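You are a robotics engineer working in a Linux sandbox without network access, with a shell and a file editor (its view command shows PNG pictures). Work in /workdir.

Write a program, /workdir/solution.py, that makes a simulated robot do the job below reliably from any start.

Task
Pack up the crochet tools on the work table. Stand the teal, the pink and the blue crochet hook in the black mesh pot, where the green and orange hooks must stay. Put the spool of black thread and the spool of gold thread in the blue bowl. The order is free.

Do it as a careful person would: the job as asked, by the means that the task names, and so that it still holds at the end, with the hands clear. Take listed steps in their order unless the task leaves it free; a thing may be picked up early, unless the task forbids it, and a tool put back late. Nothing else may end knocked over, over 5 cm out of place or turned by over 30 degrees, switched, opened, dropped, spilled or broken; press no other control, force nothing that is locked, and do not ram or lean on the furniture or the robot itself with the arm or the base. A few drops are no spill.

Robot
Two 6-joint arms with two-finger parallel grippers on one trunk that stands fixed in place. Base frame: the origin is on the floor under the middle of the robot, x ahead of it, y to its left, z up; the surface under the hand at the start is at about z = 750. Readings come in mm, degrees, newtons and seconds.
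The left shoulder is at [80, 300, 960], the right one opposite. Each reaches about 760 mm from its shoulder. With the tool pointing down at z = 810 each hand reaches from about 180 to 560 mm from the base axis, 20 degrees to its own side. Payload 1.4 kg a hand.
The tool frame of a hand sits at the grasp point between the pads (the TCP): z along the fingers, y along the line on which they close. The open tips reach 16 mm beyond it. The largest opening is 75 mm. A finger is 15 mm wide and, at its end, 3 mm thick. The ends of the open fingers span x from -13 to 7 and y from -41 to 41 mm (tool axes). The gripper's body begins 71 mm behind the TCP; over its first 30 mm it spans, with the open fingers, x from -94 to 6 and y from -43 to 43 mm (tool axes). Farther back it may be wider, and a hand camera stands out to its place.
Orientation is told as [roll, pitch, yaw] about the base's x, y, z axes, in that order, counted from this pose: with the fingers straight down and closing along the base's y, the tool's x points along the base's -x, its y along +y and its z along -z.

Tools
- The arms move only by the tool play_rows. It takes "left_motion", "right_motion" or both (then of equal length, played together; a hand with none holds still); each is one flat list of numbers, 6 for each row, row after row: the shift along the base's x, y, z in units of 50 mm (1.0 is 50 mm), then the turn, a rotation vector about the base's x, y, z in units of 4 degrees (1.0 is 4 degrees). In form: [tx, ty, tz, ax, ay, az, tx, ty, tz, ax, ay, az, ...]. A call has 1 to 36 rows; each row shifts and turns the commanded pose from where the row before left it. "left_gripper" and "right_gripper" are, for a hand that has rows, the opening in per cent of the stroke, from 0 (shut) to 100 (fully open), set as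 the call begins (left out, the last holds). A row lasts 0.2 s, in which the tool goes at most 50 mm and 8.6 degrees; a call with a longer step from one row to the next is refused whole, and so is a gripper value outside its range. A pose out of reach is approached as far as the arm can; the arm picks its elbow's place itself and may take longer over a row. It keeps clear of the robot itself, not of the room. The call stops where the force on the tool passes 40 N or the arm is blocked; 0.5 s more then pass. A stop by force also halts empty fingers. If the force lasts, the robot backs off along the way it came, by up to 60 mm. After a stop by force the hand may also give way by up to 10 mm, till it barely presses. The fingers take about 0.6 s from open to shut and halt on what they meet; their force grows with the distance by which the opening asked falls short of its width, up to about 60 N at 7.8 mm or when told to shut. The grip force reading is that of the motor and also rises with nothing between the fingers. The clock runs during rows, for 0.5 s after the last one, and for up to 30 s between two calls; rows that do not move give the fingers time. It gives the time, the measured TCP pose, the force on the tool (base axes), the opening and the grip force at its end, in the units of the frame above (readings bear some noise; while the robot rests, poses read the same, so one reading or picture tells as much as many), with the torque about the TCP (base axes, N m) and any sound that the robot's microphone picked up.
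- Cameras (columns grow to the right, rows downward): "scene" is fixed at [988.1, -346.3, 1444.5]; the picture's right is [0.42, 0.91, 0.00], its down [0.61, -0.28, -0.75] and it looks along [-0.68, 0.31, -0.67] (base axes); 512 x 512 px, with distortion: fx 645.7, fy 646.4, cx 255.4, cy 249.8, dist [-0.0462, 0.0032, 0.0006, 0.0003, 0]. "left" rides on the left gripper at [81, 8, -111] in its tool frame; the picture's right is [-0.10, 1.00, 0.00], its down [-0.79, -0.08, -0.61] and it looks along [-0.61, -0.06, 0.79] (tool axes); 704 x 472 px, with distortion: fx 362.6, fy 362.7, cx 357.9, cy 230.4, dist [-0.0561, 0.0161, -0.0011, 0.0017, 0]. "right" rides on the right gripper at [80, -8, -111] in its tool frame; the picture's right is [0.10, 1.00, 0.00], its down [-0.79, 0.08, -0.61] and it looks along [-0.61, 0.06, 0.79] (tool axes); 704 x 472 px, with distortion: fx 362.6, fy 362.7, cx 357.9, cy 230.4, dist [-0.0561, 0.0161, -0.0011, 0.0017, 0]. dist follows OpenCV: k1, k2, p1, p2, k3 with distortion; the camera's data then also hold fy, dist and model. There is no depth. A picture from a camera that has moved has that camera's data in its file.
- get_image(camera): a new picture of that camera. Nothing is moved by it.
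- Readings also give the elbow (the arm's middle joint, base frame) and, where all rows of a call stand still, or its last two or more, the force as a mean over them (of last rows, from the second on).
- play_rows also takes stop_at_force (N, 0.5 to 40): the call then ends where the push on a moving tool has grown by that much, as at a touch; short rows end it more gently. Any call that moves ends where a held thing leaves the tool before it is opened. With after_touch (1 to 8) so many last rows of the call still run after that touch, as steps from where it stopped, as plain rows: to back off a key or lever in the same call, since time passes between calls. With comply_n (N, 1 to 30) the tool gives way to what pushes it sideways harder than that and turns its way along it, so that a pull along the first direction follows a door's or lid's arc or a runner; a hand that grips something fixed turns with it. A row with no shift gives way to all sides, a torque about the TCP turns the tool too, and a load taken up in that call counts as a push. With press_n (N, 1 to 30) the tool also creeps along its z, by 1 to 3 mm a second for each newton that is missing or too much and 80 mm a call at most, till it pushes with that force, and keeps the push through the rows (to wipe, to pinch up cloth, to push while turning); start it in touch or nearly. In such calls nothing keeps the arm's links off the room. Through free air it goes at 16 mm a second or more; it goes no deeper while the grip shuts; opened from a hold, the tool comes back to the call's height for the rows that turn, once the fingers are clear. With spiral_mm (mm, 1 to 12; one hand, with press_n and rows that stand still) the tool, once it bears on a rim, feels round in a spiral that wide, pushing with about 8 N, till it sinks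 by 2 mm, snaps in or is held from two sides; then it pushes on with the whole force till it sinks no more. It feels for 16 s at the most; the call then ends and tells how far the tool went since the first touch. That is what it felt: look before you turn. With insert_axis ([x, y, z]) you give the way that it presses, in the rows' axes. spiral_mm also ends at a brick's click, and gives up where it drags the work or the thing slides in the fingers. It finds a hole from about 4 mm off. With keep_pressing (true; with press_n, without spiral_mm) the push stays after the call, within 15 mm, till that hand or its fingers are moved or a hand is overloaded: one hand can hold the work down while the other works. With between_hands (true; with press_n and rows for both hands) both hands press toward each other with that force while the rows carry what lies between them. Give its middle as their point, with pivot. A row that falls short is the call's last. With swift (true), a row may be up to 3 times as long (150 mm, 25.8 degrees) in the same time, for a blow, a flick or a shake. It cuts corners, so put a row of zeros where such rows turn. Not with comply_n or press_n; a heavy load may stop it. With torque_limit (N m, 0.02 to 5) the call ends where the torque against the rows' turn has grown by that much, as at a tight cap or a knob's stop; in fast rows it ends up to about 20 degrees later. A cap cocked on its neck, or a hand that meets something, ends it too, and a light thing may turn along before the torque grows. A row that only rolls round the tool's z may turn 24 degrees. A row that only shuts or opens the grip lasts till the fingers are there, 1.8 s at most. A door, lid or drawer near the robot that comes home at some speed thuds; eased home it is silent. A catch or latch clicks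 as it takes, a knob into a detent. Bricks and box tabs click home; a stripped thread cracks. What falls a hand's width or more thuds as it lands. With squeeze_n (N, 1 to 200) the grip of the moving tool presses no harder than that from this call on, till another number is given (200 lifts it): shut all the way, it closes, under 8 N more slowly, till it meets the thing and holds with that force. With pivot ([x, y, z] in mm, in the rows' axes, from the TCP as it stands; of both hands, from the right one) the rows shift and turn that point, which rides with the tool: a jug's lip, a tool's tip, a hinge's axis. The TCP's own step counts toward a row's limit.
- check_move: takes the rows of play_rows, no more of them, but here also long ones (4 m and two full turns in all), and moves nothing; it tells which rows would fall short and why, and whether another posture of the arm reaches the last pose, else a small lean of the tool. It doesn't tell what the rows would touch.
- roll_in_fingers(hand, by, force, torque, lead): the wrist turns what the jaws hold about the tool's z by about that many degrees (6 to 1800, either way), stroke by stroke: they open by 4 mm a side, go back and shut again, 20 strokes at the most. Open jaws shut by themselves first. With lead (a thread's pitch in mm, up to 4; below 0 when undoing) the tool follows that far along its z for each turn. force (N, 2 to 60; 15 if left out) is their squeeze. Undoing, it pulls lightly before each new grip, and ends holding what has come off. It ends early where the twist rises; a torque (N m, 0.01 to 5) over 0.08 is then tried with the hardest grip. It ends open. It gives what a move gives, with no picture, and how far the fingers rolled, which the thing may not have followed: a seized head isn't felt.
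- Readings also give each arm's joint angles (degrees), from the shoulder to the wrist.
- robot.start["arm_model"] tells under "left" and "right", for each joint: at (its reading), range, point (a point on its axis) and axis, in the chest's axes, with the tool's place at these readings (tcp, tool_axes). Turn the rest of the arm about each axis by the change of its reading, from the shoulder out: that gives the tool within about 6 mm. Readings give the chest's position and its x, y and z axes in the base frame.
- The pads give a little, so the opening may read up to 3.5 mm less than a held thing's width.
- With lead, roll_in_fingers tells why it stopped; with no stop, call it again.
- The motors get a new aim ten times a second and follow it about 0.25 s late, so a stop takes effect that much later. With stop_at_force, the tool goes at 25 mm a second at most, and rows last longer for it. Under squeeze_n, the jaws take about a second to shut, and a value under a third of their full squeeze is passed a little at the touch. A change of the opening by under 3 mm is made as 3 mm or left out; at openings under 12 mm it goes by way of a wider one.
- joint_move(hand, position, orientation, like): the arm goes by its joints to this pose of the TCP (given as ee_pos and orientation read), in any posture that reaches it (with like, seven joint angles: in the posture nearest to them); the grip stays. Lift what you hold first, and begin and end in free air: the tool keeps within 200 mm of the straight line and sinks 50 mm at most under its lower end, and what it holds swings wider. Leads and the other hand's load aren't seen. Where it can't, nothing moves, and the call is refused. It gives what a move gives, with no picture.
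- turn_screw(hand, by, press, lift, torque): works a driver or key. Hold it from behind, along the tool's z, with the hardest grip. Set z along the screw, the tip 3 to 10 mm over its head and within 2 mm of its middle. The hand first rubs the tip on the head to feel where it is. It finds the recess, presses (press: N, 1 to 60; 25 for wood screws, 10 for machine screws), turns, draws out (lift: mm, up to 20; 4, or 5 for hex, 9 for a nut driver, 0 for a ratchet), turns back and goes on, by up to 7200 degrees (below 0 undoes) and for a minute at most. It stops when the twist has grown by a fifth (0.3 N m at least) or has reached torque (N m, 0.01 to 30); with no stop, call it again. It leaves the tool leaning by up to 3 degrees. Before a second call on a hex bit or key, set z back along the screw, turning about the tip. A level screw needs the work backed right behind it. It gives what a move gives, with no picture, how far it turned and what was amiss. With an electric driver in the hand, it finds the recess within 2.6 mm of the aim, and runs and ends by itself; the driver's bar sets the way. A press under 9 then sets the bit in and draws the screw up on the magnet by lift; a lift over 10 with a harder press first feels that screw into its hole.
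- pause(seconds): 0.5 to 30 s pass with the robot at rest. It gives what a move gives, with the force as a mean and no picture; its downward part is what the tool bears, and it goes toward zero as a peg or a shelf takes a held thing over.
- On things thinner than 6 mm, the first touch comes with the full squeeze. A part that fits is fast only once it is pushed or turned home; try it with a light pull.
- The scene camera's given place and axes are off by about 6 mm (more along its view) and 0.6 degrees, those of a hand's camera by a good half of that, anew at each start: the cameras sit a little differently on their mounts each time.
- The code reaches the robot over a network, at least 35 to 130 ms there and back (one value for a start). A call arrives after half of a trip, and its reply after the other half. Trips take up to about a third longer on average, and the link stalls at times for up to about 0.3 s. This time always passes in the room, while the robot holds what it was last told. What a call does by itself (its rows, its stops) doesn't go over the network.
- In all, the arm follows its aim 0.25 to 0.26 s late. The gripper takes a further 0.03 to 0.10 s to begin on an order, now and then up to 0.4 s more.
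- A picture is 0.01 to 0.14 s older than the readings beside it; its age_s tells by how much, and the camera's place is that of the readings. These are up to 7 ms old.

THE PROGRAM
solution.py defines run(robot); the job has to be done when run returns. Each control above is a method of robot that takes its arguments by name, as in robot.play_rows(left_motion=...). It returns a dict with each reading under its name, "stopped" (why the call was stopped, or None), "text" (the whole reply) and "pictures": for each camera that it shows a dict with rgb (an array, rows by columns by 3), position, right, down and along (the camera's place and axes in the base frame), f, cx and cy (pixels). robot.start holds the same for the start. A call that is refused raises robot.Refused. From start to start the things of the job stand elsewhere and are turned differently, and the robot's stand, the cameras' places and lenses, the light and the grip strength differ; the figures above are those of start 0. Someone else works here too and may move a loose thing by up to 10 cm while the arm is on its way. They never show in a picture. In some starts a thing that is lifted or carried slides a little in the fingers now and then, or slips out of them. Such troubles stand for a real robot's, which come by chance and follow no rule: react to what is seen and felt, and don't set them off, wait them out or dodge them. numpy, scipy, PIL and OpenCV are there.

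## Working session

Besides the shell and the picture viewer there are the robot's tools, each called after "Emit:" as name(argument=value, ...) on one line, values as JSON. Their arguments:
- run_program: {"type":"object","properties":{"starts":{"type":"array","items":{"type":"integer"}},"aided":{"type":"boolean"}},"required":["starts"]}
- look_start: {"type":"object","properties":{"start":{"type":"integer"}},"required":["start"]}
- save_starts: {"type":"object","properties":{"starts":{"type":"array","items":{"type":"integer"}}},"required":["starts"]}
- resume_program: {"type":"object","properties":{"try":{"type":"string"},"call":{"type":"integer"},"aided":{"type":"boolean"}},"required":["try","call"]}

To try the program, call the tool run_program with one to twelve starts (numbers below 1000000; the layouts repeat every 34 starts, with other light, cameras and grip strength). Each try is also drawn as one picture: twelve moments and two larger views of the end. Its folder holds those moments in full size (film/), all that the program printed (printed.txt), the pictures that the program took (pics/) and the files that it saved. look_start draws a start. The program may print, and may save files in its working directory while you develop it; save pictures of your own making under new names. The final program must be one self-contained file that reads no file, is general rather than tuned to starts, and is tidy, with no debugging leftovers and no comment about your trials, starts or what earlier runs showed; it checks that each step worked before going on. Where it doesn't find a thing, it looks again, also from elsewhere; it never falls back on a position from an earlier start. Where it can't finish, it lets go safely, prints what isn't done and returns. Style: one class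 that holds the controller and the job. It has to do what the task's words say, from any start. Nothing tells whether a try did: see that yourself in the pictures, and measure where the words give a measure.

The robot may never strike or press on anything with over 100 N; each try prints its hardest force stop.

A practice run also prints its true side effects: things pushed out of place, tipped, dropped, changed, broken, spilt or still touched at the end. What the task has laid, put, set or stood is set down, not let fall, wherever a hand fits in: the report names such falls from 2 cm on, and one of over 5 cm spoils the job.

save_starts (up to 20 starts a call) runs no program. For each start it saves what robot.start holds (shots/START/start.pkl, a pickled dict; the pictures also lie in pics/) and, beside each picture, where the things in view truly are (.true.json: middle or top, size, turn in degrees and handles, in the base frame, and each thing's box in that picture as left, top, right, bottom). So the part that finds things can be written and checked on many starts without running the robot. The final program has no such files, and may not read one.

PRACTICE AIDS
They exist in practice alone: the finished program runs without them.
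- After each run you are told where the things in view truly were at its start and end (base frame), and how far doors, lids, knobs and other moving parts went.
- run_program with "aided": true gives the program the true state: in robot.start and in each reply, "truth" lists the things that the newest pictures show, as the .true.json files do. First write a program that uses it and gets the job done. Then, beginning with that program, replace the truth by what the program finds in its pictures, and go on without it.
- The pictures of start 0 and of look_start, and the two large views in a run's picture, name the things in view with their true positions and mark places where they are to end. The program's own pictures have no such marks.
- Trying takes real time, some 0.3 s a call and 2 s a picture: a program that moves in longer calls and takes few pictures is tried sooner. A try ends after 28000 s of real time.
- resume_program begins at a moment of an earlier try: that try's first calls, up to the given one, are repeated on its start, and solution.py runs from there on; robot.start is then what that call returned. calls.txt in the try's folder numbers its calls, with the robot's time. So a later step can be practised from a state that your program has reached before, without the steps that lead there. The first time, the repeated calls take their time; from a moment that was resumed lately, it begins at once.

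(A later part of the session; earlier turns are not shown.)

```bash
cd /workdir; cat src/l_plan.py
```

```text
    # ------------------------------------------------------------ planning

    def distance(self, points, skip=()):
        """Distance from points to everything that stands on the table, but for the named things."""
        parts = [np.full(points.shape[:-1], 200.0)]
        if self.field is not None:
            parts.append(on_grid(self.field, points))
        if self.bowl is not None and "bowl" not in skip:
            parts.append(wall_distance(points, self.bowl, BOWL_WALL) - 2.5)
        if self.pot is not None and "pot" not in skip:
            parts.append(wall_distance(points, self.pot, POT_WALL) - 1.5)
        parts += [thing_distance(points, name, ends) for name, ends in self.things.items() if name not in skip]
        return np.min(parts, 0)

    def arm_balls(self, hand, q):
        """The larger balls of an arm's shape."""
        balls, radii = robot_balls(hand, *self.skeleton(hand, q), self.width(hand))
        return balls[..., radii > 6, :], radii[radii > 6]

    def arm_gap(self, hand, balls, radii, other_angles):
        """By how much balls that move with one arm stay beyond the distance that is kept from the other."""
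        coarse = (radii > 11) | (np.arange(len(radii)) % 6 == 0)
        balls, radii = balls[..., coarse, :], radii[coarse]
        return np.min([(np.linalg.norm(balls - centre, axis=-1) - radii).min(-1) - radius
                       for centre, radius in zip(*self.arm_balls(OTHER[hand], other_angles)) if radius > 8], 0) - 42

    def clearance(self, hand, q, opening, load=None, skip=()):
        """The least gap between an arm, with the load that it holds, and the room or the other arm."""
        joints, tool = self.skeleton(hand, q)
        balls, radii = robot_balls(hand, joints, tool, opening)
        allowance = np.where(radii < 8, 12.0, 0)
        if load and load.hand == hand:
            held, held_radii = thing_balls(load.name, carry(joints[..., 4, :], tool, load.ends))
            balls, radii = np.concatenate([balls, held], -2), np.append(radii, held_radii)
            allowance = np.append(allowance, np.full(len(held_radii), 12.0))
        above = balls[..., 2] - radii - TABLE
        room = np.minimum(self.distance(balls, skip) - radii, above * np.where(radii == CAMERA_RADIUS, 3, 1) + allowance).min(-1)
        return np.minimum(room, self.arm_gap(hand, balls, radii, self.joints(OTHER[hand])))

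    def rate(self, hand, p, axes, penalty, stages, skip=(), keep=1):
        """Costs of tool poses: their penalty plus their closeness to obstacles and to joint limits.

        Each stage is an offset from the pose and an opening with which the hand has to be clear there.
        Poses that cannot be among the keep cheapest are left at infinity, like those that are not possible.
        """
        stages = [(np.broadcast_to(offset, p.shape), np.broadcast_to(opening, len(p))) for offset, opening in stages]
        costs = np.full(len(p), np.inf)
        rows = np.flatnonzero(penalty < 40)
        rows = rows[joint_margin(self.solve(hand, p[rows], axes[rows])) > 0]
        angles = np.array([self.solve(hand, p[rows] + offset[rows], axes[rows]) for offset, _ in stages])
        margin = joint_margin(angles).min(0)
        bound = penalty[rows] + 5 * np.exp(-np.maximum(margin, 0) / 6)
        order = np.array([i for i in np.argsort(bound) if margin[i] > 0.7][:20000], int)
        for first in range(0, len(order), 250):
            batch, room = order[first:first + 250], np.inf
            if (costs < bound[batch[0]]).sum() >= keep:
                break
            for q, (_, opening) in zip(angles, stages):
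                if len(batch):
                    room = np.minimum(room, self.clearance(hand, q[batch], opening[rows[batch]], skip=skip))
                    batch, room = batch[room > -2], room[room > -2]
            costs[rows[batch]] = bound[batch] + 12 * np.exp(-room / 5)
        return costs

    def choose(self, hand, p, axes, penalty, stages, skip=(), **details):
        """The cheapest of the poses, with its row of each of the details; None if none is possible."""
        costs = self.rate(hand, p, axes, penalty, stages, skip)
        if not np.isfinite(costs).any():
            return None
        i = costs.argmin()
        return Record(hand=hand, p=p[i], axes=axes[i], cost=costs[i], **{key: values[i] for key, values in details.items()})

    def plan_view(self, hand, points, penalty, coming):
        """A viewpoint that shows the points past both arms and is clear of the other arm's coming joint angles.

        The penalty is a function that rates the lines of sight. A little chance makes a second look differ from the first.
        """
        heading, pitch, bank, distance, aim = combinations(
            range(-120, 121, 15), range(-10, 71, 10), range(-45, 46, 15), (200, 260, 330, 400, 480, 560),
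            [(-x, y, 1) for x in (0.3, 0.55, 0.85) for y in (0, -0.45, 0.45)])
        axes = attitude(heading, pitch, bank)
        sight = unit(np.einsum("nij,nj->ni", axes, aim))
        cameras = points.mean(0) - sight * distance[:, None]
        p = cameras - axes @ self.seat[hand]
        keep = (joint_margin(self.solve(hand, p, axes)) > 7) & (p[:, 2] > TABLE + 90)
        p, axes, sight, cameras, distance, aim = (values[keep] for values in (p, axes, sight, cameras, distance, aim))
        own = self.own_view[hand]
        shown = seen_at(own, project(own, (points - cameras[:, None]) @ axes))
        lines = points - cameras[:, None]
        for centre, radius in zip(*self.arm_balls(OTHER[hand], self.joints(OTHER[hand]))):
            t = np.clip(((centre - cameras)[:, None] * lines).sum(-1) / (lines ** 2).sum(-1), 0, 1)
            shown &= np.linalg.norm(cameras[:, None] + t[..., None] * lines - centre, axis=-1) > radius + 6
        penalty = (penalty(sight) + distance / 150 + np.abs(aim[:, 1]) + 12 * (1 - shown.mean(1))
                   + 4 * ramp(p[:, 2], TABLE + 170, TABLE + 90) + self.chance.uniform(0, 1, len(p)))
        for q in coming:
            penalty += 45 * ramp(self.arm_gap(hand, *self.arm_balls(hand, self.solve(hand, p, axes)), q), 8, 0)
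        return self.choose(hand, p, axes, penalty, [(0, STROKE), (-20 * UP, STROKE)])

    def plan_spool_pick(self, hand, name):
        ends = self.things[name][np.argsort(self.things[name][:, 2])]
        axis, middle = unit(ends[1] - ends[0]), ends.mean(0)
        bearing = np.degrees(np.arctan2(*(middle - foot(hand))[1::-1]))
        upright = abs(axis[2]) > 0.7
        pinches = UPRIGHT_PINCHES if upright else LYING_PINCHES
        heading, pitch, roll, pinch, opening = combinations(
            bearing + np.array([0, 3, -3, 7, -7, 13, -13, 20, -20, 30, -30, 45, -45, 60, -60, 75, -75, 90, -90]),
            (0, 15, 30, 40, 47, 53, 57, 61, *range(64, 87, 2)), range(-48, 49, 8), pinches, (46, 34))
        axes = attitude(heading, pitch, 0 * pitch, roll)
        pinch = np.insert(pinch, 1, 0, axis=1)
        # The closing pads swing a spool that stands askew about its top's edge till it lies flat on them.
        skew, flat = -np.arcsin(axes[:, :, 1] @ axis), unit(-axis @ axes * [1, 0, 1])
        swing = upright * SPOOL_RADIUS * np.abs(np.sin(skew))
        grip = pinch[:, None] + (swing[:, None] + SPOOL_LENGTH * (np.array([0.5, -0.5]) + upright / 2))[..., None] * flat[:, None]
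        overlap = pad_overlap(grip)
        aside = upright * (overlap + 2 * swing + 3) * np.tan(skew) / 2
        p = (ends[1] if upright else middle) - np.einsum("nij,nj->ni", axes, pinch - np.outer(aside, [0, 1, 0]))
        play = opening / 2 - np.abs(aside) - SPOOL_RADIUS * np.cos(skew)
        farther = grip + 5 * np.einsum("ni,nij->nj", turn(2, heading)[:, :, 0], axes)[:, None]
        penalty = (20 * np.exp(-overlap / 3.5) + 5 * np.exp(-pad_overlap(farther) / 4) + np.degrees(np.abs(skew)) / 5
                   + 8 * np.exp(-np.maximum(play, -9) / 3) + np.abs(pitch - 35) / 40 + np.abs(heading - bearing) / 90)
        above = 24 * way_in(axes)
        stages = [(0, opening), (0, 22), (above, opening), (above + 26 * UP, opening), (70 * UP, 22)]
        return self.choose(hand, p, axes, penalty, stages, [name],
                           opening=opening, grip=grip, upright=np.full(len(p), upright), on_table=np.zeros(len(p), bool))

    def plan_spool_drop(self, hand, name, grip, upright):
        """Where to set a spool down in the bowl, as nearly upright or lying as it was picked up."""
        spots = np.vstack([np.zeros((1, 3)), ring(9, 6), ring(14, 12), ring(19, 12), ring(25, 12)])
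        bearing = np.degrees(np.arctan2(*(self.bowl - foot(hand))[1::-1]))
        axis = unit(grip[1] - grip[0])
        spot, heading, pitch = combinations(spots, bearing + np.arange(-90, 91, 15), range(0, 82, 3))
        axes = attitude(heading, pitch)
        rims = (grip[:, None] + ring(SPOOL_RADIUS, 8) @ frame(axis, [0, 1, 0])[:, [1, 2, 0]].T).reshape(-1, 3)
        p = self.bowl + spot - axes @ grip.mean(0)
        points = carry(p, axes, rims)
        floor = TABLE + 2.5 + np.interp(from_axis(points, self.bowl), *BOWL_WALL.T)
        p = p + UP * ((floor - points[..., 2]).max(1) + 1)[:, None]
        ends = carry(p, axes, grip)
        tilt = np.abs(np.degrees(np.arcsin(np.clip(np.abs(axes[:, 2] @ axis), 0, 1))) - 90 * upright)
        balls, radii = thing_balls(name, ends)
        gap = np.min([(self.distance(balls + UP * lift, [name, "bowl"]) - radii).min(1) for lift in (0, 30)], 0)
        waiting = sum(not self.is_packed(other) for other in SPOOLS if other != name)
        penalty = (tilt / 3 + np.abs(from_axis(spot, 0) - 13 * waiting) / 6 + 12 * np.exp(-np.maximum(gap, -20) / 3)
                   + np.abs(heading - bearing) / 90)
        stages = [(rise * UP, 22) for rise in (0, 35, 70)] + [(rise * way_in(axes), 36) for rise in (0, 35, 70)]
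        return self.choose(hand, p, axes, penalty, stages, [name], ends=ends, on_table=np.zeros(len(p), bool))

    def plan_hook_pick(self, hand, name, styles, stubs, askew=False):
        """A grip on a hook; styles maps a side and lean of the fingers (see hook_grips) to its penalty."""
        ends, radius = self.things[name], HOOK_RADIUS[name]
        flat = ends[:, 2].max() < TABLE + 8
        jaws = [(28, 0), (19, 0), (13, 0)] + [(opening, s * (opening / 2 - radius - gap)) for opening, gap in ((19, 4), (13, 2)) for s in (1, -1)]
        end, stub, style, jaw, depth, spin, skew = combinations(
            (0, 1), stubs, [(*style, cost) for style, cost in styles.items()], jaws if flat else jaws[:2], (0,) if flat else (1, 6),
            ((0, 8, -8, 16, -16) if askew else (0,)) if flat else range(-45, 46, 15), (0, 15, -15, 30, -30) if askew else (0,))
        grip, down = hook_grips(name, stub, style[:, 0], style[:, 1], depth)
        along = unit(ends[1] - ends[0]) * (1 - 2 * end[:, None])
        pinch = ends[end.astype(int)] + stub[:, None] * along
        axes = turn(2, skew) @ frame(along, -UP) @ turn(0, spin) @ np.swapaxes(frame(grip[:, 1] - grip[:, 0], down), 1, 2)
        p = pinch - np.einsum("nij,nj->ni", axes, grip[:, 0] + stub[:, None] * unit(grip[:, 1] - grip[:, 0])) + jaw[:, 1:] * axes[:, :, 1]
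        tips = carry(p, axes, np.insert(PAD[:3], 1, 0, axis=1))[..., 2].min(1)
        p = p + UP * np.maximum(TABLE - tips, 0)[:, None]
        penalty = (style[:, 2] + np.abs(stub - stubs[0]) / (0.8 * stubs[0]) + (28 - jaw[:, 0]) / 8 + np.abs(jaw[:, 1]) / 2
                   + np.abs(spin) / (3 if flat else 15) + np.abs(skew) / 4 + (depth == 1))
        opening = jaw[:, 0]
        return self.choose(hand, p, axes, penalty, [(0, opening), (0, opening / 2 + radius), (0, 2 * radius), (30 * UP, opening), (70 * UP, STROKE)],
                           [name], opening=opening, grip=grip, down=down, style=style, on_table=tips < TABLE + 1)

    def plan_insertion(self, name, grip):
        """The freest way for the right hand to stand a hook on the floor of the pot."""
        disc = np.vstack([np.zeros((1, 3)), ring(10, 6), ring(18, 12), ring(25, 16), ring(30, 20)]) + self.pot
        tip, mouth = combinations(disc + UP * (POT_FLOOR + 3 - POT_RIM), disc)
        up = unit(mouth - tip)
        line = tip[:, None] + np.arange(0, 160, 5.0)[:, None] * up[:, None]
        wall = np.where(line[..., 2] < POT_RIM + 8, POT_RADIUS - 3 - from_axis(line, self.pot), 50)
        gap = np.minimum(self.distance(line, [name, "pot"]), wall + 1).min(1) - HOOK_RADIUS[name]
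        lean = np.degrees(np.arccos(up[:, 2]))
        line_cost = 12 * np.exp(-np.maximum(gap, -20) / 4) + np.abs(lean - 15) / 15
        index, spin = combinations(np.argsort(line_cost)[:300], range(0, 360, 15))
        index = index.astype(int)
        axes = frame(-up[index], [1.0, 0, 0]) @ turn(0, spin) @ frame(grip[1] - grip[0], [0, 1.0, 0]).T
        p, up = tip[index] - axes @ grip[1], up[index]
        retreat = 45 * unit(0.5 * UP - axes[:, :, 2])
        toward_hand = -(unit(axes[:, :2, 2]) * up[:, :2]).sum(1)
        stages = [(0, 24), (retreat / 2, 24), (retreat, 24)] + [(up * rise, 5) for rise in (25, 55, 135)]
        return self.choose("right", p, axes, line_cost[index] + 8 * np.maximum(toward_hand + 0.1, 0), stages, [name],
                           up=up, retreat=retreat, gap=gap[index])

    def insertion_styles(self, name):
        """The styles of grip from which the right hand can stand a hook in the pot, with their costs."""
        plans = {style: self.plan_insertion(name, hook_grips(name, np.array(float(END_STUBS[0])), *np.array(style, float), 0)[0])
                 for style in HOOK_STYLES}
        return {style: HOOK_STYLES[style] + plan.cost for style, plan in plans.items() if plan}

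    def free_spots(self, name, styles):
        """Places on the bare table for a hook, with the cost of the right hand's grip on it there."""
        x, y, angle = combinations(np.arange(330, 640, 15), np.arange(-330, 200, 15), range(0, 180, 15))
        along = turn(2, angle)[:, :, 0]
        ends = np.column_stack([x, y, 0 * x + TABLE + HOOK_RADIUS[name]])[:, None] + np.array([[-0.5], [0.5]]) * HOOK_LENGTH * along[:, None]
        points = thing_balls(name, ends)[0][:, [0, 2, 4, 6, 8, 10, 12, 14, 16, 19]]
        room = np.minimum(self.distance(points, [name]), on_grid(GROUND_STEP * ndimage.distance_transform_edt(self.table), points) - 10).min(1)
        ends, crowding = ends[room > 12], 20 * np.exp(-room[room > 12] / 10)
        ends, crowding = np.vstack([ends, ends[:, ::-1]]), np.tile(crowding, 2)
        costs = np.full(len(ends), np.inf)
        for style, cost in styles.items():
            grip, down = hook_grips(name, np.array(float(END_STUBS[0])), *np.array(style, float), 0)
            axes = frame(ends[:, 1] - ends[:, 0], -UP) @ frame(grip[1] - grip[0], down).T
            costs = np.minimum(costs, self.rate("right", ends[:, 0] - axes @ grip[0], axes, crowding + cost,
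                                                [(0, 28), (70 * UP, STROKE)], [name], keep=700))
        return ends[np.isfinite(costs)], costs[np.isfinite(costs)]

    def plan_lay(self, hand, name, grip, down, spots):
        """Where a hand can lay its hook down on one of the free spots."""
        if not len(spots[0]):
            return None
        ends, costs = np.vstack([spots[0], spots[0][:, ::-1]]), np.tile(spots[1], 2)
        axes = frame(ends[:, 1] - ends[:, 0], -UP) @ frame(grip[1] - grip[0], down).T
        p = ends[:, 0] - axes @ grip[0]
        p = p + UP * np.maximum(TABLE - carry(p, axes, np.insert(PAD[:3], 1, 0, axis=1))[..., 2].min(1), 0)[:, None]
        return self.choose(hand, p, axes, costs, [(0, 20), (70 * UP, 20)], [name],
                           ends=ends, opening=np.full(len(p), 20), on_table=np.ones(len(p), bool))

    def plan_relay(self, name, spots):
        """A grip with which a hand can move a hook to one of the free spots."""
        plans = []
        for hand in SIDE:
            for style, penalty in HOOK_STYLES.items():
                plan = self.plan_hook_pick(hand, name, {style: penalty}, MIDDLE_STUBS, askew=True)
                lay = plan and self.plan_lay(hand, name, plan.grip, plan.down, spots)
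                if lay:
                    plan.cost += lay.cost
                    plans.append(plan)
        return min(plans, key=lambda plan: plan.cost, default=None)
```

```bash
cd /workdir; cat src/m_job.py
```

```text
    # ------------------------------------------------------------ what stands where

    def is_home(self, name, ends):
        """Whether a thing with these ends is in the bowl, or stands in the pot."""
        if not is_hook(name):
            return from_axis(ends.mean(0), self.bowl) < BOWL_RADIUS - 12 and ends[:, 2].mean() < BOWL_RIM + 5
        low, high = ends[np.argsort(ends[:, 2])]
        if high[2] < POT_RIM or low[2] > TABLE + 35:
            return False
        return from_axis(np.array([low, meet_plane(low, high - low, self.pot)]), self.pot).max() < POT_RADIUS + 6

    def is_packed(self, name):
        return name in self.things and self.is_home(name, self.things[name])

    def over_table(self, points):
        within = (np.abs(points - GROUND.mean((0, 1)))[..., :2] < [320, 495]).all(-1)
        return within & (points[..., 2] > TABLE - 2) & (points[..., 2] < TABLE + 160)

    def around_pot(self, points):
        return (from_axis(points, self.pot) < POT_RADIUS + 25) & self.over_table(points)

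    def in_range(self, points):
        return self.over_table(points) & (np.minimum(*(from_axis(points, foot(hand)) for hand in SIDE)) < 830)

    def hook_on_table(self, views, name, inside):
        hook = find_hook(views, name, inside, (UP * (TABLE + HOOK_RADIUS[name]), UP))
        return hook if hook and hook.share > 0.2 and hook.score > 0.45 * hook.share else None

    def vacant(self, points, name):
        """Which points are not taken up by the other spool."""
        others = [segment_distance(points, *self.things[other]) for other in SPOOLS if other != name and other in self.things]
        return np.min([np.full(len(points), np.inf), *others], 0) > 1.4 * SPOOL_RADIUS

    def hook_in_pot(self, views, name):
        """A hook in or on the pot; the mesh dims one that stands in it."""
        hooks = [find_hook(views, name, self.around_pot), find_leaning_hook(views, name, self.pot)]
        standing = best_of([hook for hook in hooks if hook and self.is_home(name, hook.ends)], 0.13)
        return best_of(hooks, 0.25 + (standing.score if standing else 0.15)) or standing

    def spool_in_bowl(self, views, name):
        def inside(points):
            return (from_axis(points, self.bowl) < 34) & self.vacant(points, name)

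        steep = [view for view in views if unit(view.place - self.bowl)[2] > 0.6]
        return steep and best_of([find_spool(steep, name, BOWL_FLOOR, inside, SPOOL_TILTS)], 0.15)

    def spool_on_table(self, views, name):
        def inside(points):
            return self.in_range(points) & (from_axis(points, self.bowl) > BOWL_RADIUS - 10) & self.vacant(points, name)

        standing = best_of([find_spool(views, name, TABLE, inside)], 0.27)
        return standing or self.first_views and best_of([find_spool(views, name, TABLE, inside, SPOOL_TILTS, self.first_views)], 0.17)

    def identify(self, views, name):
        """The best match for a thing anywhere."""
        if not is_hook(name):
            return best_of([self.spool_in_bowl(views, name), self.spool_on_table(views, name)], 0)
        found = self.hook_in_pot(views, name)
        if name in LOOSE_HOOKS:
            found = best_of([found, best_of([self.hook_on_table(views, name, self.in_range)], 0.3)], 0)
            if not best_of([found], 0.55):
                found = best_of([found, best_of([find_hook(views, name, self.in_range)], 0.35)], 0)
        return found

    def take_stock(self, views):
        """Find the vessels and all things in a survey, and map the clutter; what is packed stays so unless it shows elsewhere."""
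        bowl, pot = find_vessel(views, "bowl"), find_vessel(views, "pot")
        if min(bowl.score, pot.score) < 0.25:
            raise Setback("the bowl or the pot is not in sight")
        packed = {name: ends + (pot.centre - self.pot if is_hook(name) else bowl.centre - self.bowl)
                  for name, ends in self.things.items() if self.is_packed(name)}
        self.bowl, self.pot, self.things = bowl.centre, pot.centre, packed
        for name in SPOOLS[::-1] + LOOSE_HOOKS + POT_HOOKS:
            if not self.load or name != self.load.name:
                match = self.identify(views, name)
                if name not in packed or match and match.score > (0.3 if self.is_home(name, match.ends) else 0.5):
                    self.note(name, match)
        self.first_views = self.first_views or views
        shapes = [np.vstack([self.bowl + ring(r, 24) - UP * drop for r, drop in ((58, 0), (54, 25), (36, 46))]),
                  np.vstack([self.pot + ring(43, 24) - UP * drop for drop in (0, 98)])]
        for name, ends in self.things.items():
            radius = HOOK_RADIUS.get(name, SPOOL_RADIUS) + 3
            shapes.append((ends[:, None] + ring(radius, 12) @ frame(ends[1] - ends[0], [0.01, 0, 1])[:, [1, 2, 0]].T).reshape(-1, 3))
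        self.heights, self.table = measure_ground(views, shapes)
        self.heights[(from_axis(GROUND, self.bowl) < BOWL_RADIUS - 5) | (from_axis(GROUND, self.pot) < POT_RADIUS)] = 0
        for name, ends in self.things.items():
            self.heights[(thing_distance(GROUND, name, ends) < 6) & (self.heights < 8)] = 0
        self.field = distance_field(self.heights)

    def look_from(self, hand, points, penalty, coming=()):
        plan = cheapest([self.plan_view(hand, points, penalty, coming)], f"the {hand} camera finds no viewpoint")
        self.travel(hand, self.solve(hand, plan.p, plan.axes), rest=2)
        self.set_opening(hand, STROKE)
        return self.photograph(hand)

    def check_vessel(self, views, name):
        """See that a vessel stands where it is thought to, and align each view that shows it well with it."""
        centre = self.pot if name == "pot" else self.bowl
        fits = [fit_rim([view], name, centre, frame(centre - view.place, [0.01, 0, 1])[:, 1:]) for view in views]
        if all(fit.score < 0.35 + 0.025 * min(np.linalg.norm(fit.centre - centre), 8) for fit in fits):
            raise Setback(f"the {name} is not where it was")
        for view, fit in zip(views, fits):
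            if fit.score > 0.35:
                view.place = view.place + centre - fit.centre

    def inspect_bowl(self, hand):
        """Find the spools in the bowl anew."""
        self.visit(OTHER[hand], PARK)
        view = self.look_from(hand, self.bowl + ring(BOWL_RADIUS, 8), lambda sight: 8 * np.abs(sight[:, 2] + 0.85))
        views = [view, self.photograph("scene")]
        self.check_vessel(views, "bowl")
        names = [name for name in SPOOLS[::-1] if self.is_packed(name) or name not in self.things]
        self.things = {name: ends for name, ends in self.things.items() if name not in names}
        for name in names:
            self.note(name, self.spool_in_bowl(views, name))

    def inspect_pot(self, new=None):
        """Find the hooks in the pot anew; a new one has to show clearly."""
        points = self.pot + np.vstack([ring(POT_RADIUS, 6), ring(60, 6) + 32 * UP, -90 * UP])
        views = [self.look_from("right", points, lambda sight: 10 * (1 + sight[:, 2]))]
        first = unit(self.pot - views[0].place)
        views.append(self.look_from("left", points, lambda sight: 6 * np.abs(sight @ first - 0.6) + 15 * np.maximum(sight[:, 2] + 0.55, 0)))
        views.append(self.photograph("scene"))
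        self.check_vessel(views, "pot")
        for name in HOOK_RADIUS:
            if name == new or name not in self.things or self.is_packed(name):
                self.note(name, best_of([self.hook_in_pot(views, name)], 0.35 if name == new else 0))

    def note(self, name, match):
        self.things.pop(name, None)
        if match:
            self.things[name] = match.ends

    # ------------------------------------------------------------ picking up and letting go

    def hover(self, name, plan):
        hand = plan.hand
        self.travel(hand, self.solve(hand, plan.p + 24 * way_in(plan.axes) + UP * (46 if is_hook(name) else 26), plan.axes))
        self.settle(hand, 3.0, 2)

    def sight_spool(self, view, name):
        """A resting spool's place, corrected by a close view as far as that shows it clearly; None if it is gone."""
        ends = self.things[name]
        view.hidden = view.hidden | behind_clutter(view, self.heights, np.linalg.norm(ends.mean(0) - view.place) - 15)
        if not seen_at(view, project(view, ends[ends[:, 2].argmax()] + ring(SPOOL_RADIUS, 8) - 8 * UP)).all():
            return Record(ends=ends)
        match = best_of([aim_at_spool(view, name, ends)], 0.13)
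        return match and Record(ends=ends + ramp(match.score, 0.25, 0.5) * (match.ends - ends) * [1, 1, 0])

    def sight_hook(self, view, name):
        """A lying hook in one close view; if it has been moved, it has to be near and to show clearly."""
        middle = self.things[name].mean(0)
        hook = self.hook_on_table([view], name, lambda points: from_axis(points, middle) < 190)
        return hook if hook and (from_axis(hook.ends.mean(0), middle) < 15 or hook.score > 0.72 * hook.share) else None

    def look_again(self, view, name):
        """Correct a thing's place from one close view; if that misses it again where a new survey found it, the survey holds."""
        expected = self.things[name]
        if not is_hook(name):
            match = self.sight_spool(view, name)
        elif expected[:, 2].max() > TABLE + 8:
            match = best_of([fit_hook([view], name, expected)], 0.15)
        else:
            match = self.sight_hook(view, name)
        if match:
            self.things[name] = match.ends
        elif np.linalg.norm(self.missed.get(name, 0) - expected.mean(0)) > 6:
            self.missed[name] = expected.mean(0)
            raise Setback(f"the {name} {kind(name)} is not seen where it was")
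        for other in LOOSE_HOOKS:
            if other != name and other in self.things and self.things[other][:, 2].max() < TABLE + 8:
                hook = self.sight_hook(view, other)
                if hook and hook.share > 0.4:
                    self.things[other] = hook.ends

    def approach(self, name, plan, replan):
        """Hover over a thing and look at it; the plan as corrected by that, or None if it has to be made anew."""
        hand, expected = plan.hand, self.things[name]
        self.set_opening(hand, STROKE if is_hook(name) else 60)
        self.hover(name, plan)
        self.look_again(self.photograph(hand), name)
        if np.linalg.norm(self.things[name].mean(0) - expected.mean(0)) > 15:
            return None
        better = replan()
        if better and (np.linalg.norm(better.p - plan.p) > 15 or np.linalg.norm(to_rotvec(better.axes @ plan.axes.T)) > 10):
            self.hover(name, better)
        return better

    def lower(self, plan, way=UP):
        """Come down on a pose; on the table, till the fingertips rest on the cloth."""
        hand, p, axes = plan.hand, plan.p, plan.axes
        self.descend(hand, p, axes, way, (24, 12) if plan.on_table else (24, 12, 0))
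        if plan.on_table:
            self.settle(hand, 2.5, 2)
            for depth in (2, 5, 8, 11):
                before = self.pose(hand)[0][2]
                self.glide(hand, p - depth * UP, axes, 6.0)
                height = self.pose(hand)[0][2]
                if height > before - 1.2 and height < p[2] + 1:
                    break

    def is_gripping(self):
        hand = self.load.hand
        return self.width(hand) > self.load.least and self.reading[hand + "_grip_force"] > 2.5

    def check_grip(self):
        if not self.is_gripping():
            raise Setback(f"the {self.load.name} {kind(self.load.name)} is not between the fingers")

    def grasp(self, name, plan, relay=False):
        """Take a thing and lift it; with relay, it is only to be laid down where it can be taken better."""
        hand = plan.hand
        self.set_opening(hand, plan.opening)
        self.lower(plan, way_in(plan.axes))
        if not is_hook(name):
            self.centre_on_spool(name, plan)
        self.load = Record(hand=hand, name=name, ends=plan.grip, plan=plan, relay=relay, tries=0, least=0.7 if is_hook(name) else 10)
        del self.things[name]
        self.set_opening(hand, 0, 7, squeeze_n=SQUEEZE[kind(name)])
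        self.check_grip()
        self.lead[hand] = np.zeros(6)
        self.glide(hand, plan.p + 70 * UP, plan.axes)
        self.check_grip()

    def release(self, opening, retreat):
        hand, name = self.load.hand, self.load.name
        self.things[name] = carry(*self.pose(hand), self.load.ends)
        self.load = None
        p, axes = self.goal_pose(hand)
        self.way_out[hand] = p + retreat, axes
        self.set_opening(hand, opening, 5)
        self.glide(hand, *self.way_out[hand], 8.0)

    def put_down(self, plan):
        """Set the load down on the table."""
        self.travel(plan.hand, self.solve(plan.hand, plan.p + 70 * UP, plan.axes))
        self.check_grip()
        self.lower(plan)
        self.release(plan.opening, 75 * UP)

    # ------------------------------------------------------------ spools

    def centre_on_spool(self, name, plan):
        """With the open fingers round a spool, take out what is left of the error, and book the rest in the grip."""
        hand, middle, p = plan.hand, self.things[name].mean(0), plan.p
        if plan.upright:
            # Fingers that stop short of a spool's axis squeeze it out; to reach a little past it does no harm.
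            view = self.photograph(hand)
            match, sight = best_of([range_spool(view, middle)], 0.6), frame((middle - view.place) * [1, 1, 0], UP)
            ahead, _, aside = (match.middle - middle) @ sight if match else np.zeros(3)
            p = p + sight @ [np.clip(ahead + 2.5, 0, 8), 0, aside]
        # A hand that has come out a little low stays there: sent back up, the arm creeps past its goal.
        goal = p - UP * np.clip(p[2] - self.pose(hand)[0][2], 0, 5)
        if np.linalg.norm(goal - plan.p) > 1.5:
            self.rebase(hand)
            self.glide(hand, true_pose(hand, within_limits(self.solve(hand, goal, plan.axes)), self.calibration[hand])[0], plan.axes, 6.0)
        self.settle(hand, 2.0)
        plan.grip = plan.grip + (p - self.pose(hand)[0]) @ plan.axes * [1, 0, 1]

    def take_spool(self, name):
        """Take a spool with the hand that suits it best; False if neither can."""
        plans = [plan for hand in SIDE if (plan := self.plan_spool_pick(hand, name))]
        for plan in plans:
            drop = self.plan_spool_drop(plan.hand, name, plan.grip, plan.upright)
            plan.cost += drop.cost / 2 if drop else 30
        plan = min(plans, key=lambda plan: plan.cost, default=None)
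        if plan and (better := self.approach(name, plan, lambda: self.plan_spool_pick(plan.hand, name))):
            self.grasp(name, better)
        return bool(plan)

    def is_caught(self, hand, name, grip):
        """Whether a spool that was let go has come along with the hand, hanging on one of the fingers."""
        p, axes = self.pose(hand)
        ends = carry(p, axes, grip)
        match = aim_at_spool(self.photograph(hand), name, ends)
        return match.score > 0.38 and abs((match.ends - ends)[0] @ axes[:, 1]) > 3

    def leave_spool(self, drop):
        """Let go of a spool; if its flange has caught on a finger, stand it on the floor and draw the hand off it."""
        hand, name, grip, way = drop.hand, self.load.name, self.load.ends, way_in(drop.axes)
        back = unit(np.cross(UP, drop.axes[:, 1]))
        self.release(36, 38 * way)
        for stroke in (18, 24, 28):
            if not self.is_caught(hand, name, grip):
                break
            self.descend(hand, drop.p, drop.axes, way, (12, -4))
            self.glide(hand, drop.p - 4 * way + stroke * back, drop.axes, 4.0)
            self.glide(hand, drop.p + 38 * way + stroke / 2 * back, drop.axes, 8.0)
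        self.glide(hand, drop.p + 70 * way, drop.axes)

    def place_spool(self):
        hand, name = self.load.hand, self.load.name
        drop = cheapest([self.plan_spool_drop(hand, name, self.load.ends, self.load.plan.upright)], f"no way into the bowl for the {name} spool")
        self.travel(hand, self.solve(hand, drop.p + 70 * UP, drop.axes))
        self.check_grip()
        self.check_vessel([self.photograph(hand), self.photograph("scene")], "bowl")
        self.lower(drop)
        self.check_grip()
        self.leave_spool(drop)
        self.inspect_bowl(hand)
        if not self.is_packed(name):
            raise Setback(f"the {name} spool is not seen in the bowl")

    # ------------------------------------------------------------ hooks

    def take_hook(self, name):
        """Take a hook by its end with the right hand, or else so as to lay it where that can be done; False if neither."""
        styles = self.insertion_styles(name)
        if not styles:
            return False
        plan, relay = self.plan_hook_pick("right", name, styles, END_STUBS), False
        if not plan or plan.cost > min(styles.values()) + 7:
            other = self.plan_relay(name, self.free_spots(name, styles))
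            if other and (not plan or other.cost + 3 < plan.cost):
                plan, relay = other, True
        if plan and (better := self.approach(name, plan, lambda: self.plan_hook_pick(
                plan.hand, name, {tuple(plan.style[:2]): 0}, MIDDLE_STUBS if relay else END_STUBS, askew=relay))):
            self.grasp(name, better, relay)
        return bool(plan)

    def measure_grip(self, view):
        """Find how the hook sits between the fingers; gives how far its tip is from where it was thought to be."""
        name, (p, axes) = self.load.name, self.pose("right")
        views = [view, self.photograph("scene")]
        self.check_vessel(views, "pot")
        hook = find_hook(views, name, lambda points: np.linalg.norm(points - p, axis=-1) < 160, (p, axes[:, 1]), 2.5)
        if not hook or hook.share < 0.3 or hook.score < 0.25 * hook.share:
            raise Setback(f"the {name} hook is not seen in the hand")
        grip = (hook.ends - p) @ axes
        before, self.load.ends = self.load.ends, grip[np.argsort(np.linalg.norm(grip, axis=1))]
        return self.load.ends[1] - before[1]

    def stand_hook(self):
        """Hold the hook over the pot, measure with the left camera how it sits in the fingers, and lower it."""
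        name = self.load.name
        for _ in range(4):
            plan = self.plan_insertion(name, self.load.ends)
            if not plan:
                self.load.relay = True
                return
            self.travel("right", self.solve("right", plan.p + 135 * plan.up, plan.axes))
            self.settle("right", 2.0)
            self.check_grip()
            p, axes = self.pose("right")
            ends, normal = carry(p, axes, self.load.ends), axes[:, 1]
            points = np.vstack([np.linspace(ends[0] * 0.7 + ends[1] * 0.3, ends[1] - 15 * plan.up, 6), self.pot + ring(POT_RADIUS, 4)])
            coming = [self.solve("right", plan.p + offset, plan.axes) for offset in (65 * plan.up, 0, plan.retreat)]
            error = self.measure_grip(self.look_from(
                "left", points, lambda sight: 8 * (1 - np.abs(sight @ normal)) ** 2 + 10 * np.maximum(sight[:, 2] + 0.45, 0), coming))
            if np.linalg.norm(error) > 8:
                continue
            p = plan.p - axes @ error
            self.descend("right", p, plan.axes, plan.up, (120, 108))
            self.settle("right", 2.0, 2)
            self.descend("right", p, plan.axes, plan.up, (75,))
            error = self.measure_grip(self.photograph("left"))
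            if np.linalg.norm(np.cross(axes @ error, plan.up)) < 8:
                break
            self.glide("right", p + 145 * plan.up, plan.axes)
        else:
            raise Setback(f"the {name} hook keeps moving in the fingers")
        self.descend("right", p, plan.axes, plan.up, (40, 14, 0))
        self.check_grip()
        self.release(24, plan.retreat)
        self.inspect_pot(name)
        if not self.is_packed(name):
            raise Setback(f"the {name} hook is not seen standing in the pot")

    # ------------------------------------------------------------ the job

    def deliver(self):
        """Bring the load to where it belongs; for a new grip or after several failures, back to the table."""
        load = self.load
        load.tries += 1
        self.check_grip()
        if load.tries <= 3 and not load.relay:
            (self.stand_hook if is_hook(load.name) else self.place_spool)()
        elif is_hook(load.name):
            spots = self.free_spots(load.name, self.insertion_styles(load.name))
            self.put_down(self.plan_lay(load.hand, load.name, load.ends, load.plan.down, spots) or load.plan)
        else:
            self.put_down(load.plan)

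    def pending(self):
        return [name for name in self.tries if not self.is_packed(name) and self.tries[name] < MOST_TRIES]

    def pack(self):
        """Pack all that is in sight and within reach, then check the bowl and the pot."""
        postponed = set()
        if not self.load and any(name not in self.things for name in HOOK_RADIUS):
            self.inspect_pot()
        while True:
            while self.load:
                self.deliver()
                self.visit("left", PARK)
            self.park()
            names = [name for name in self.pending() if name in self.things and name not in postponed]
            if not names:
                break
            name = min(names, key=lambda name: self.tries[name] // 2)
            self.tries[name] += 1
            if not (self.take_hook if is_hook(name) else self.take_spool)(name):
                postponed.add(name)
        if not postponed:
            self.inspect_bowl("right")
            self.inspect_pot()
        for name in self.pending():
            self.tries[name] += 2
        if self.pending():
            raise Setback("not yet in its place: " + ", ".join(f"the {name} {kind(name)}" for name in self.pending()))

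    def recover(self):
        """Bring both hands clear by the way they came, keeping hold of what is still held."""
        if self.load:
            hand = self.load.hand
            self.play(hand, [self.command[hand]] * 5)
            if not self.is_gripping():
                opening, self.load = self.load.plan.opening, None
                self.set_opening(hand, opening)
        for hand in SIDE:
            if self.way_out[hand]:
                self.lead[hand] = np.zeros(6)
                self.glide(hand, *self.way_out[hand])
            self.visit(hand, PARK)
            self.resynchronise(hand)

    def work(self):
        """Survey and pack till all is done; after a setback, start over from what a new survey shows."""
        for attempt in range(MOST_SURVEYS):
            try:
                if attempt:
                    self.recover()
                views = self.survey(SURVEY_SHIFTS[attempt % len(SURVEY_SHIFTS)])
                if not self.own_view:
                    self.calibrate(views)
                self.take_stock(views)
                self.pack()
                break
            except (Setback, ValueError) as setback:
                print(f"Looking again, because {setback}.")
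        self.finish()

    def finish(self):
        try:
            if self.load:
                self.recover()
            if self.load:
                self.put_down(self.load.plan)
            self.park()
        except Setback as setback:
            print(f"The hands could not be brought clear: {setback}.")
        left = [f"the {name} {kind(name)}" for name in SPOOLS + LOOSE_HOOKS + POT_HOOKS if not self.is_packed(name)]
        print(f"Not done, or not seen in its place: {', '.join(left)}." if left else "All is packed.")
```

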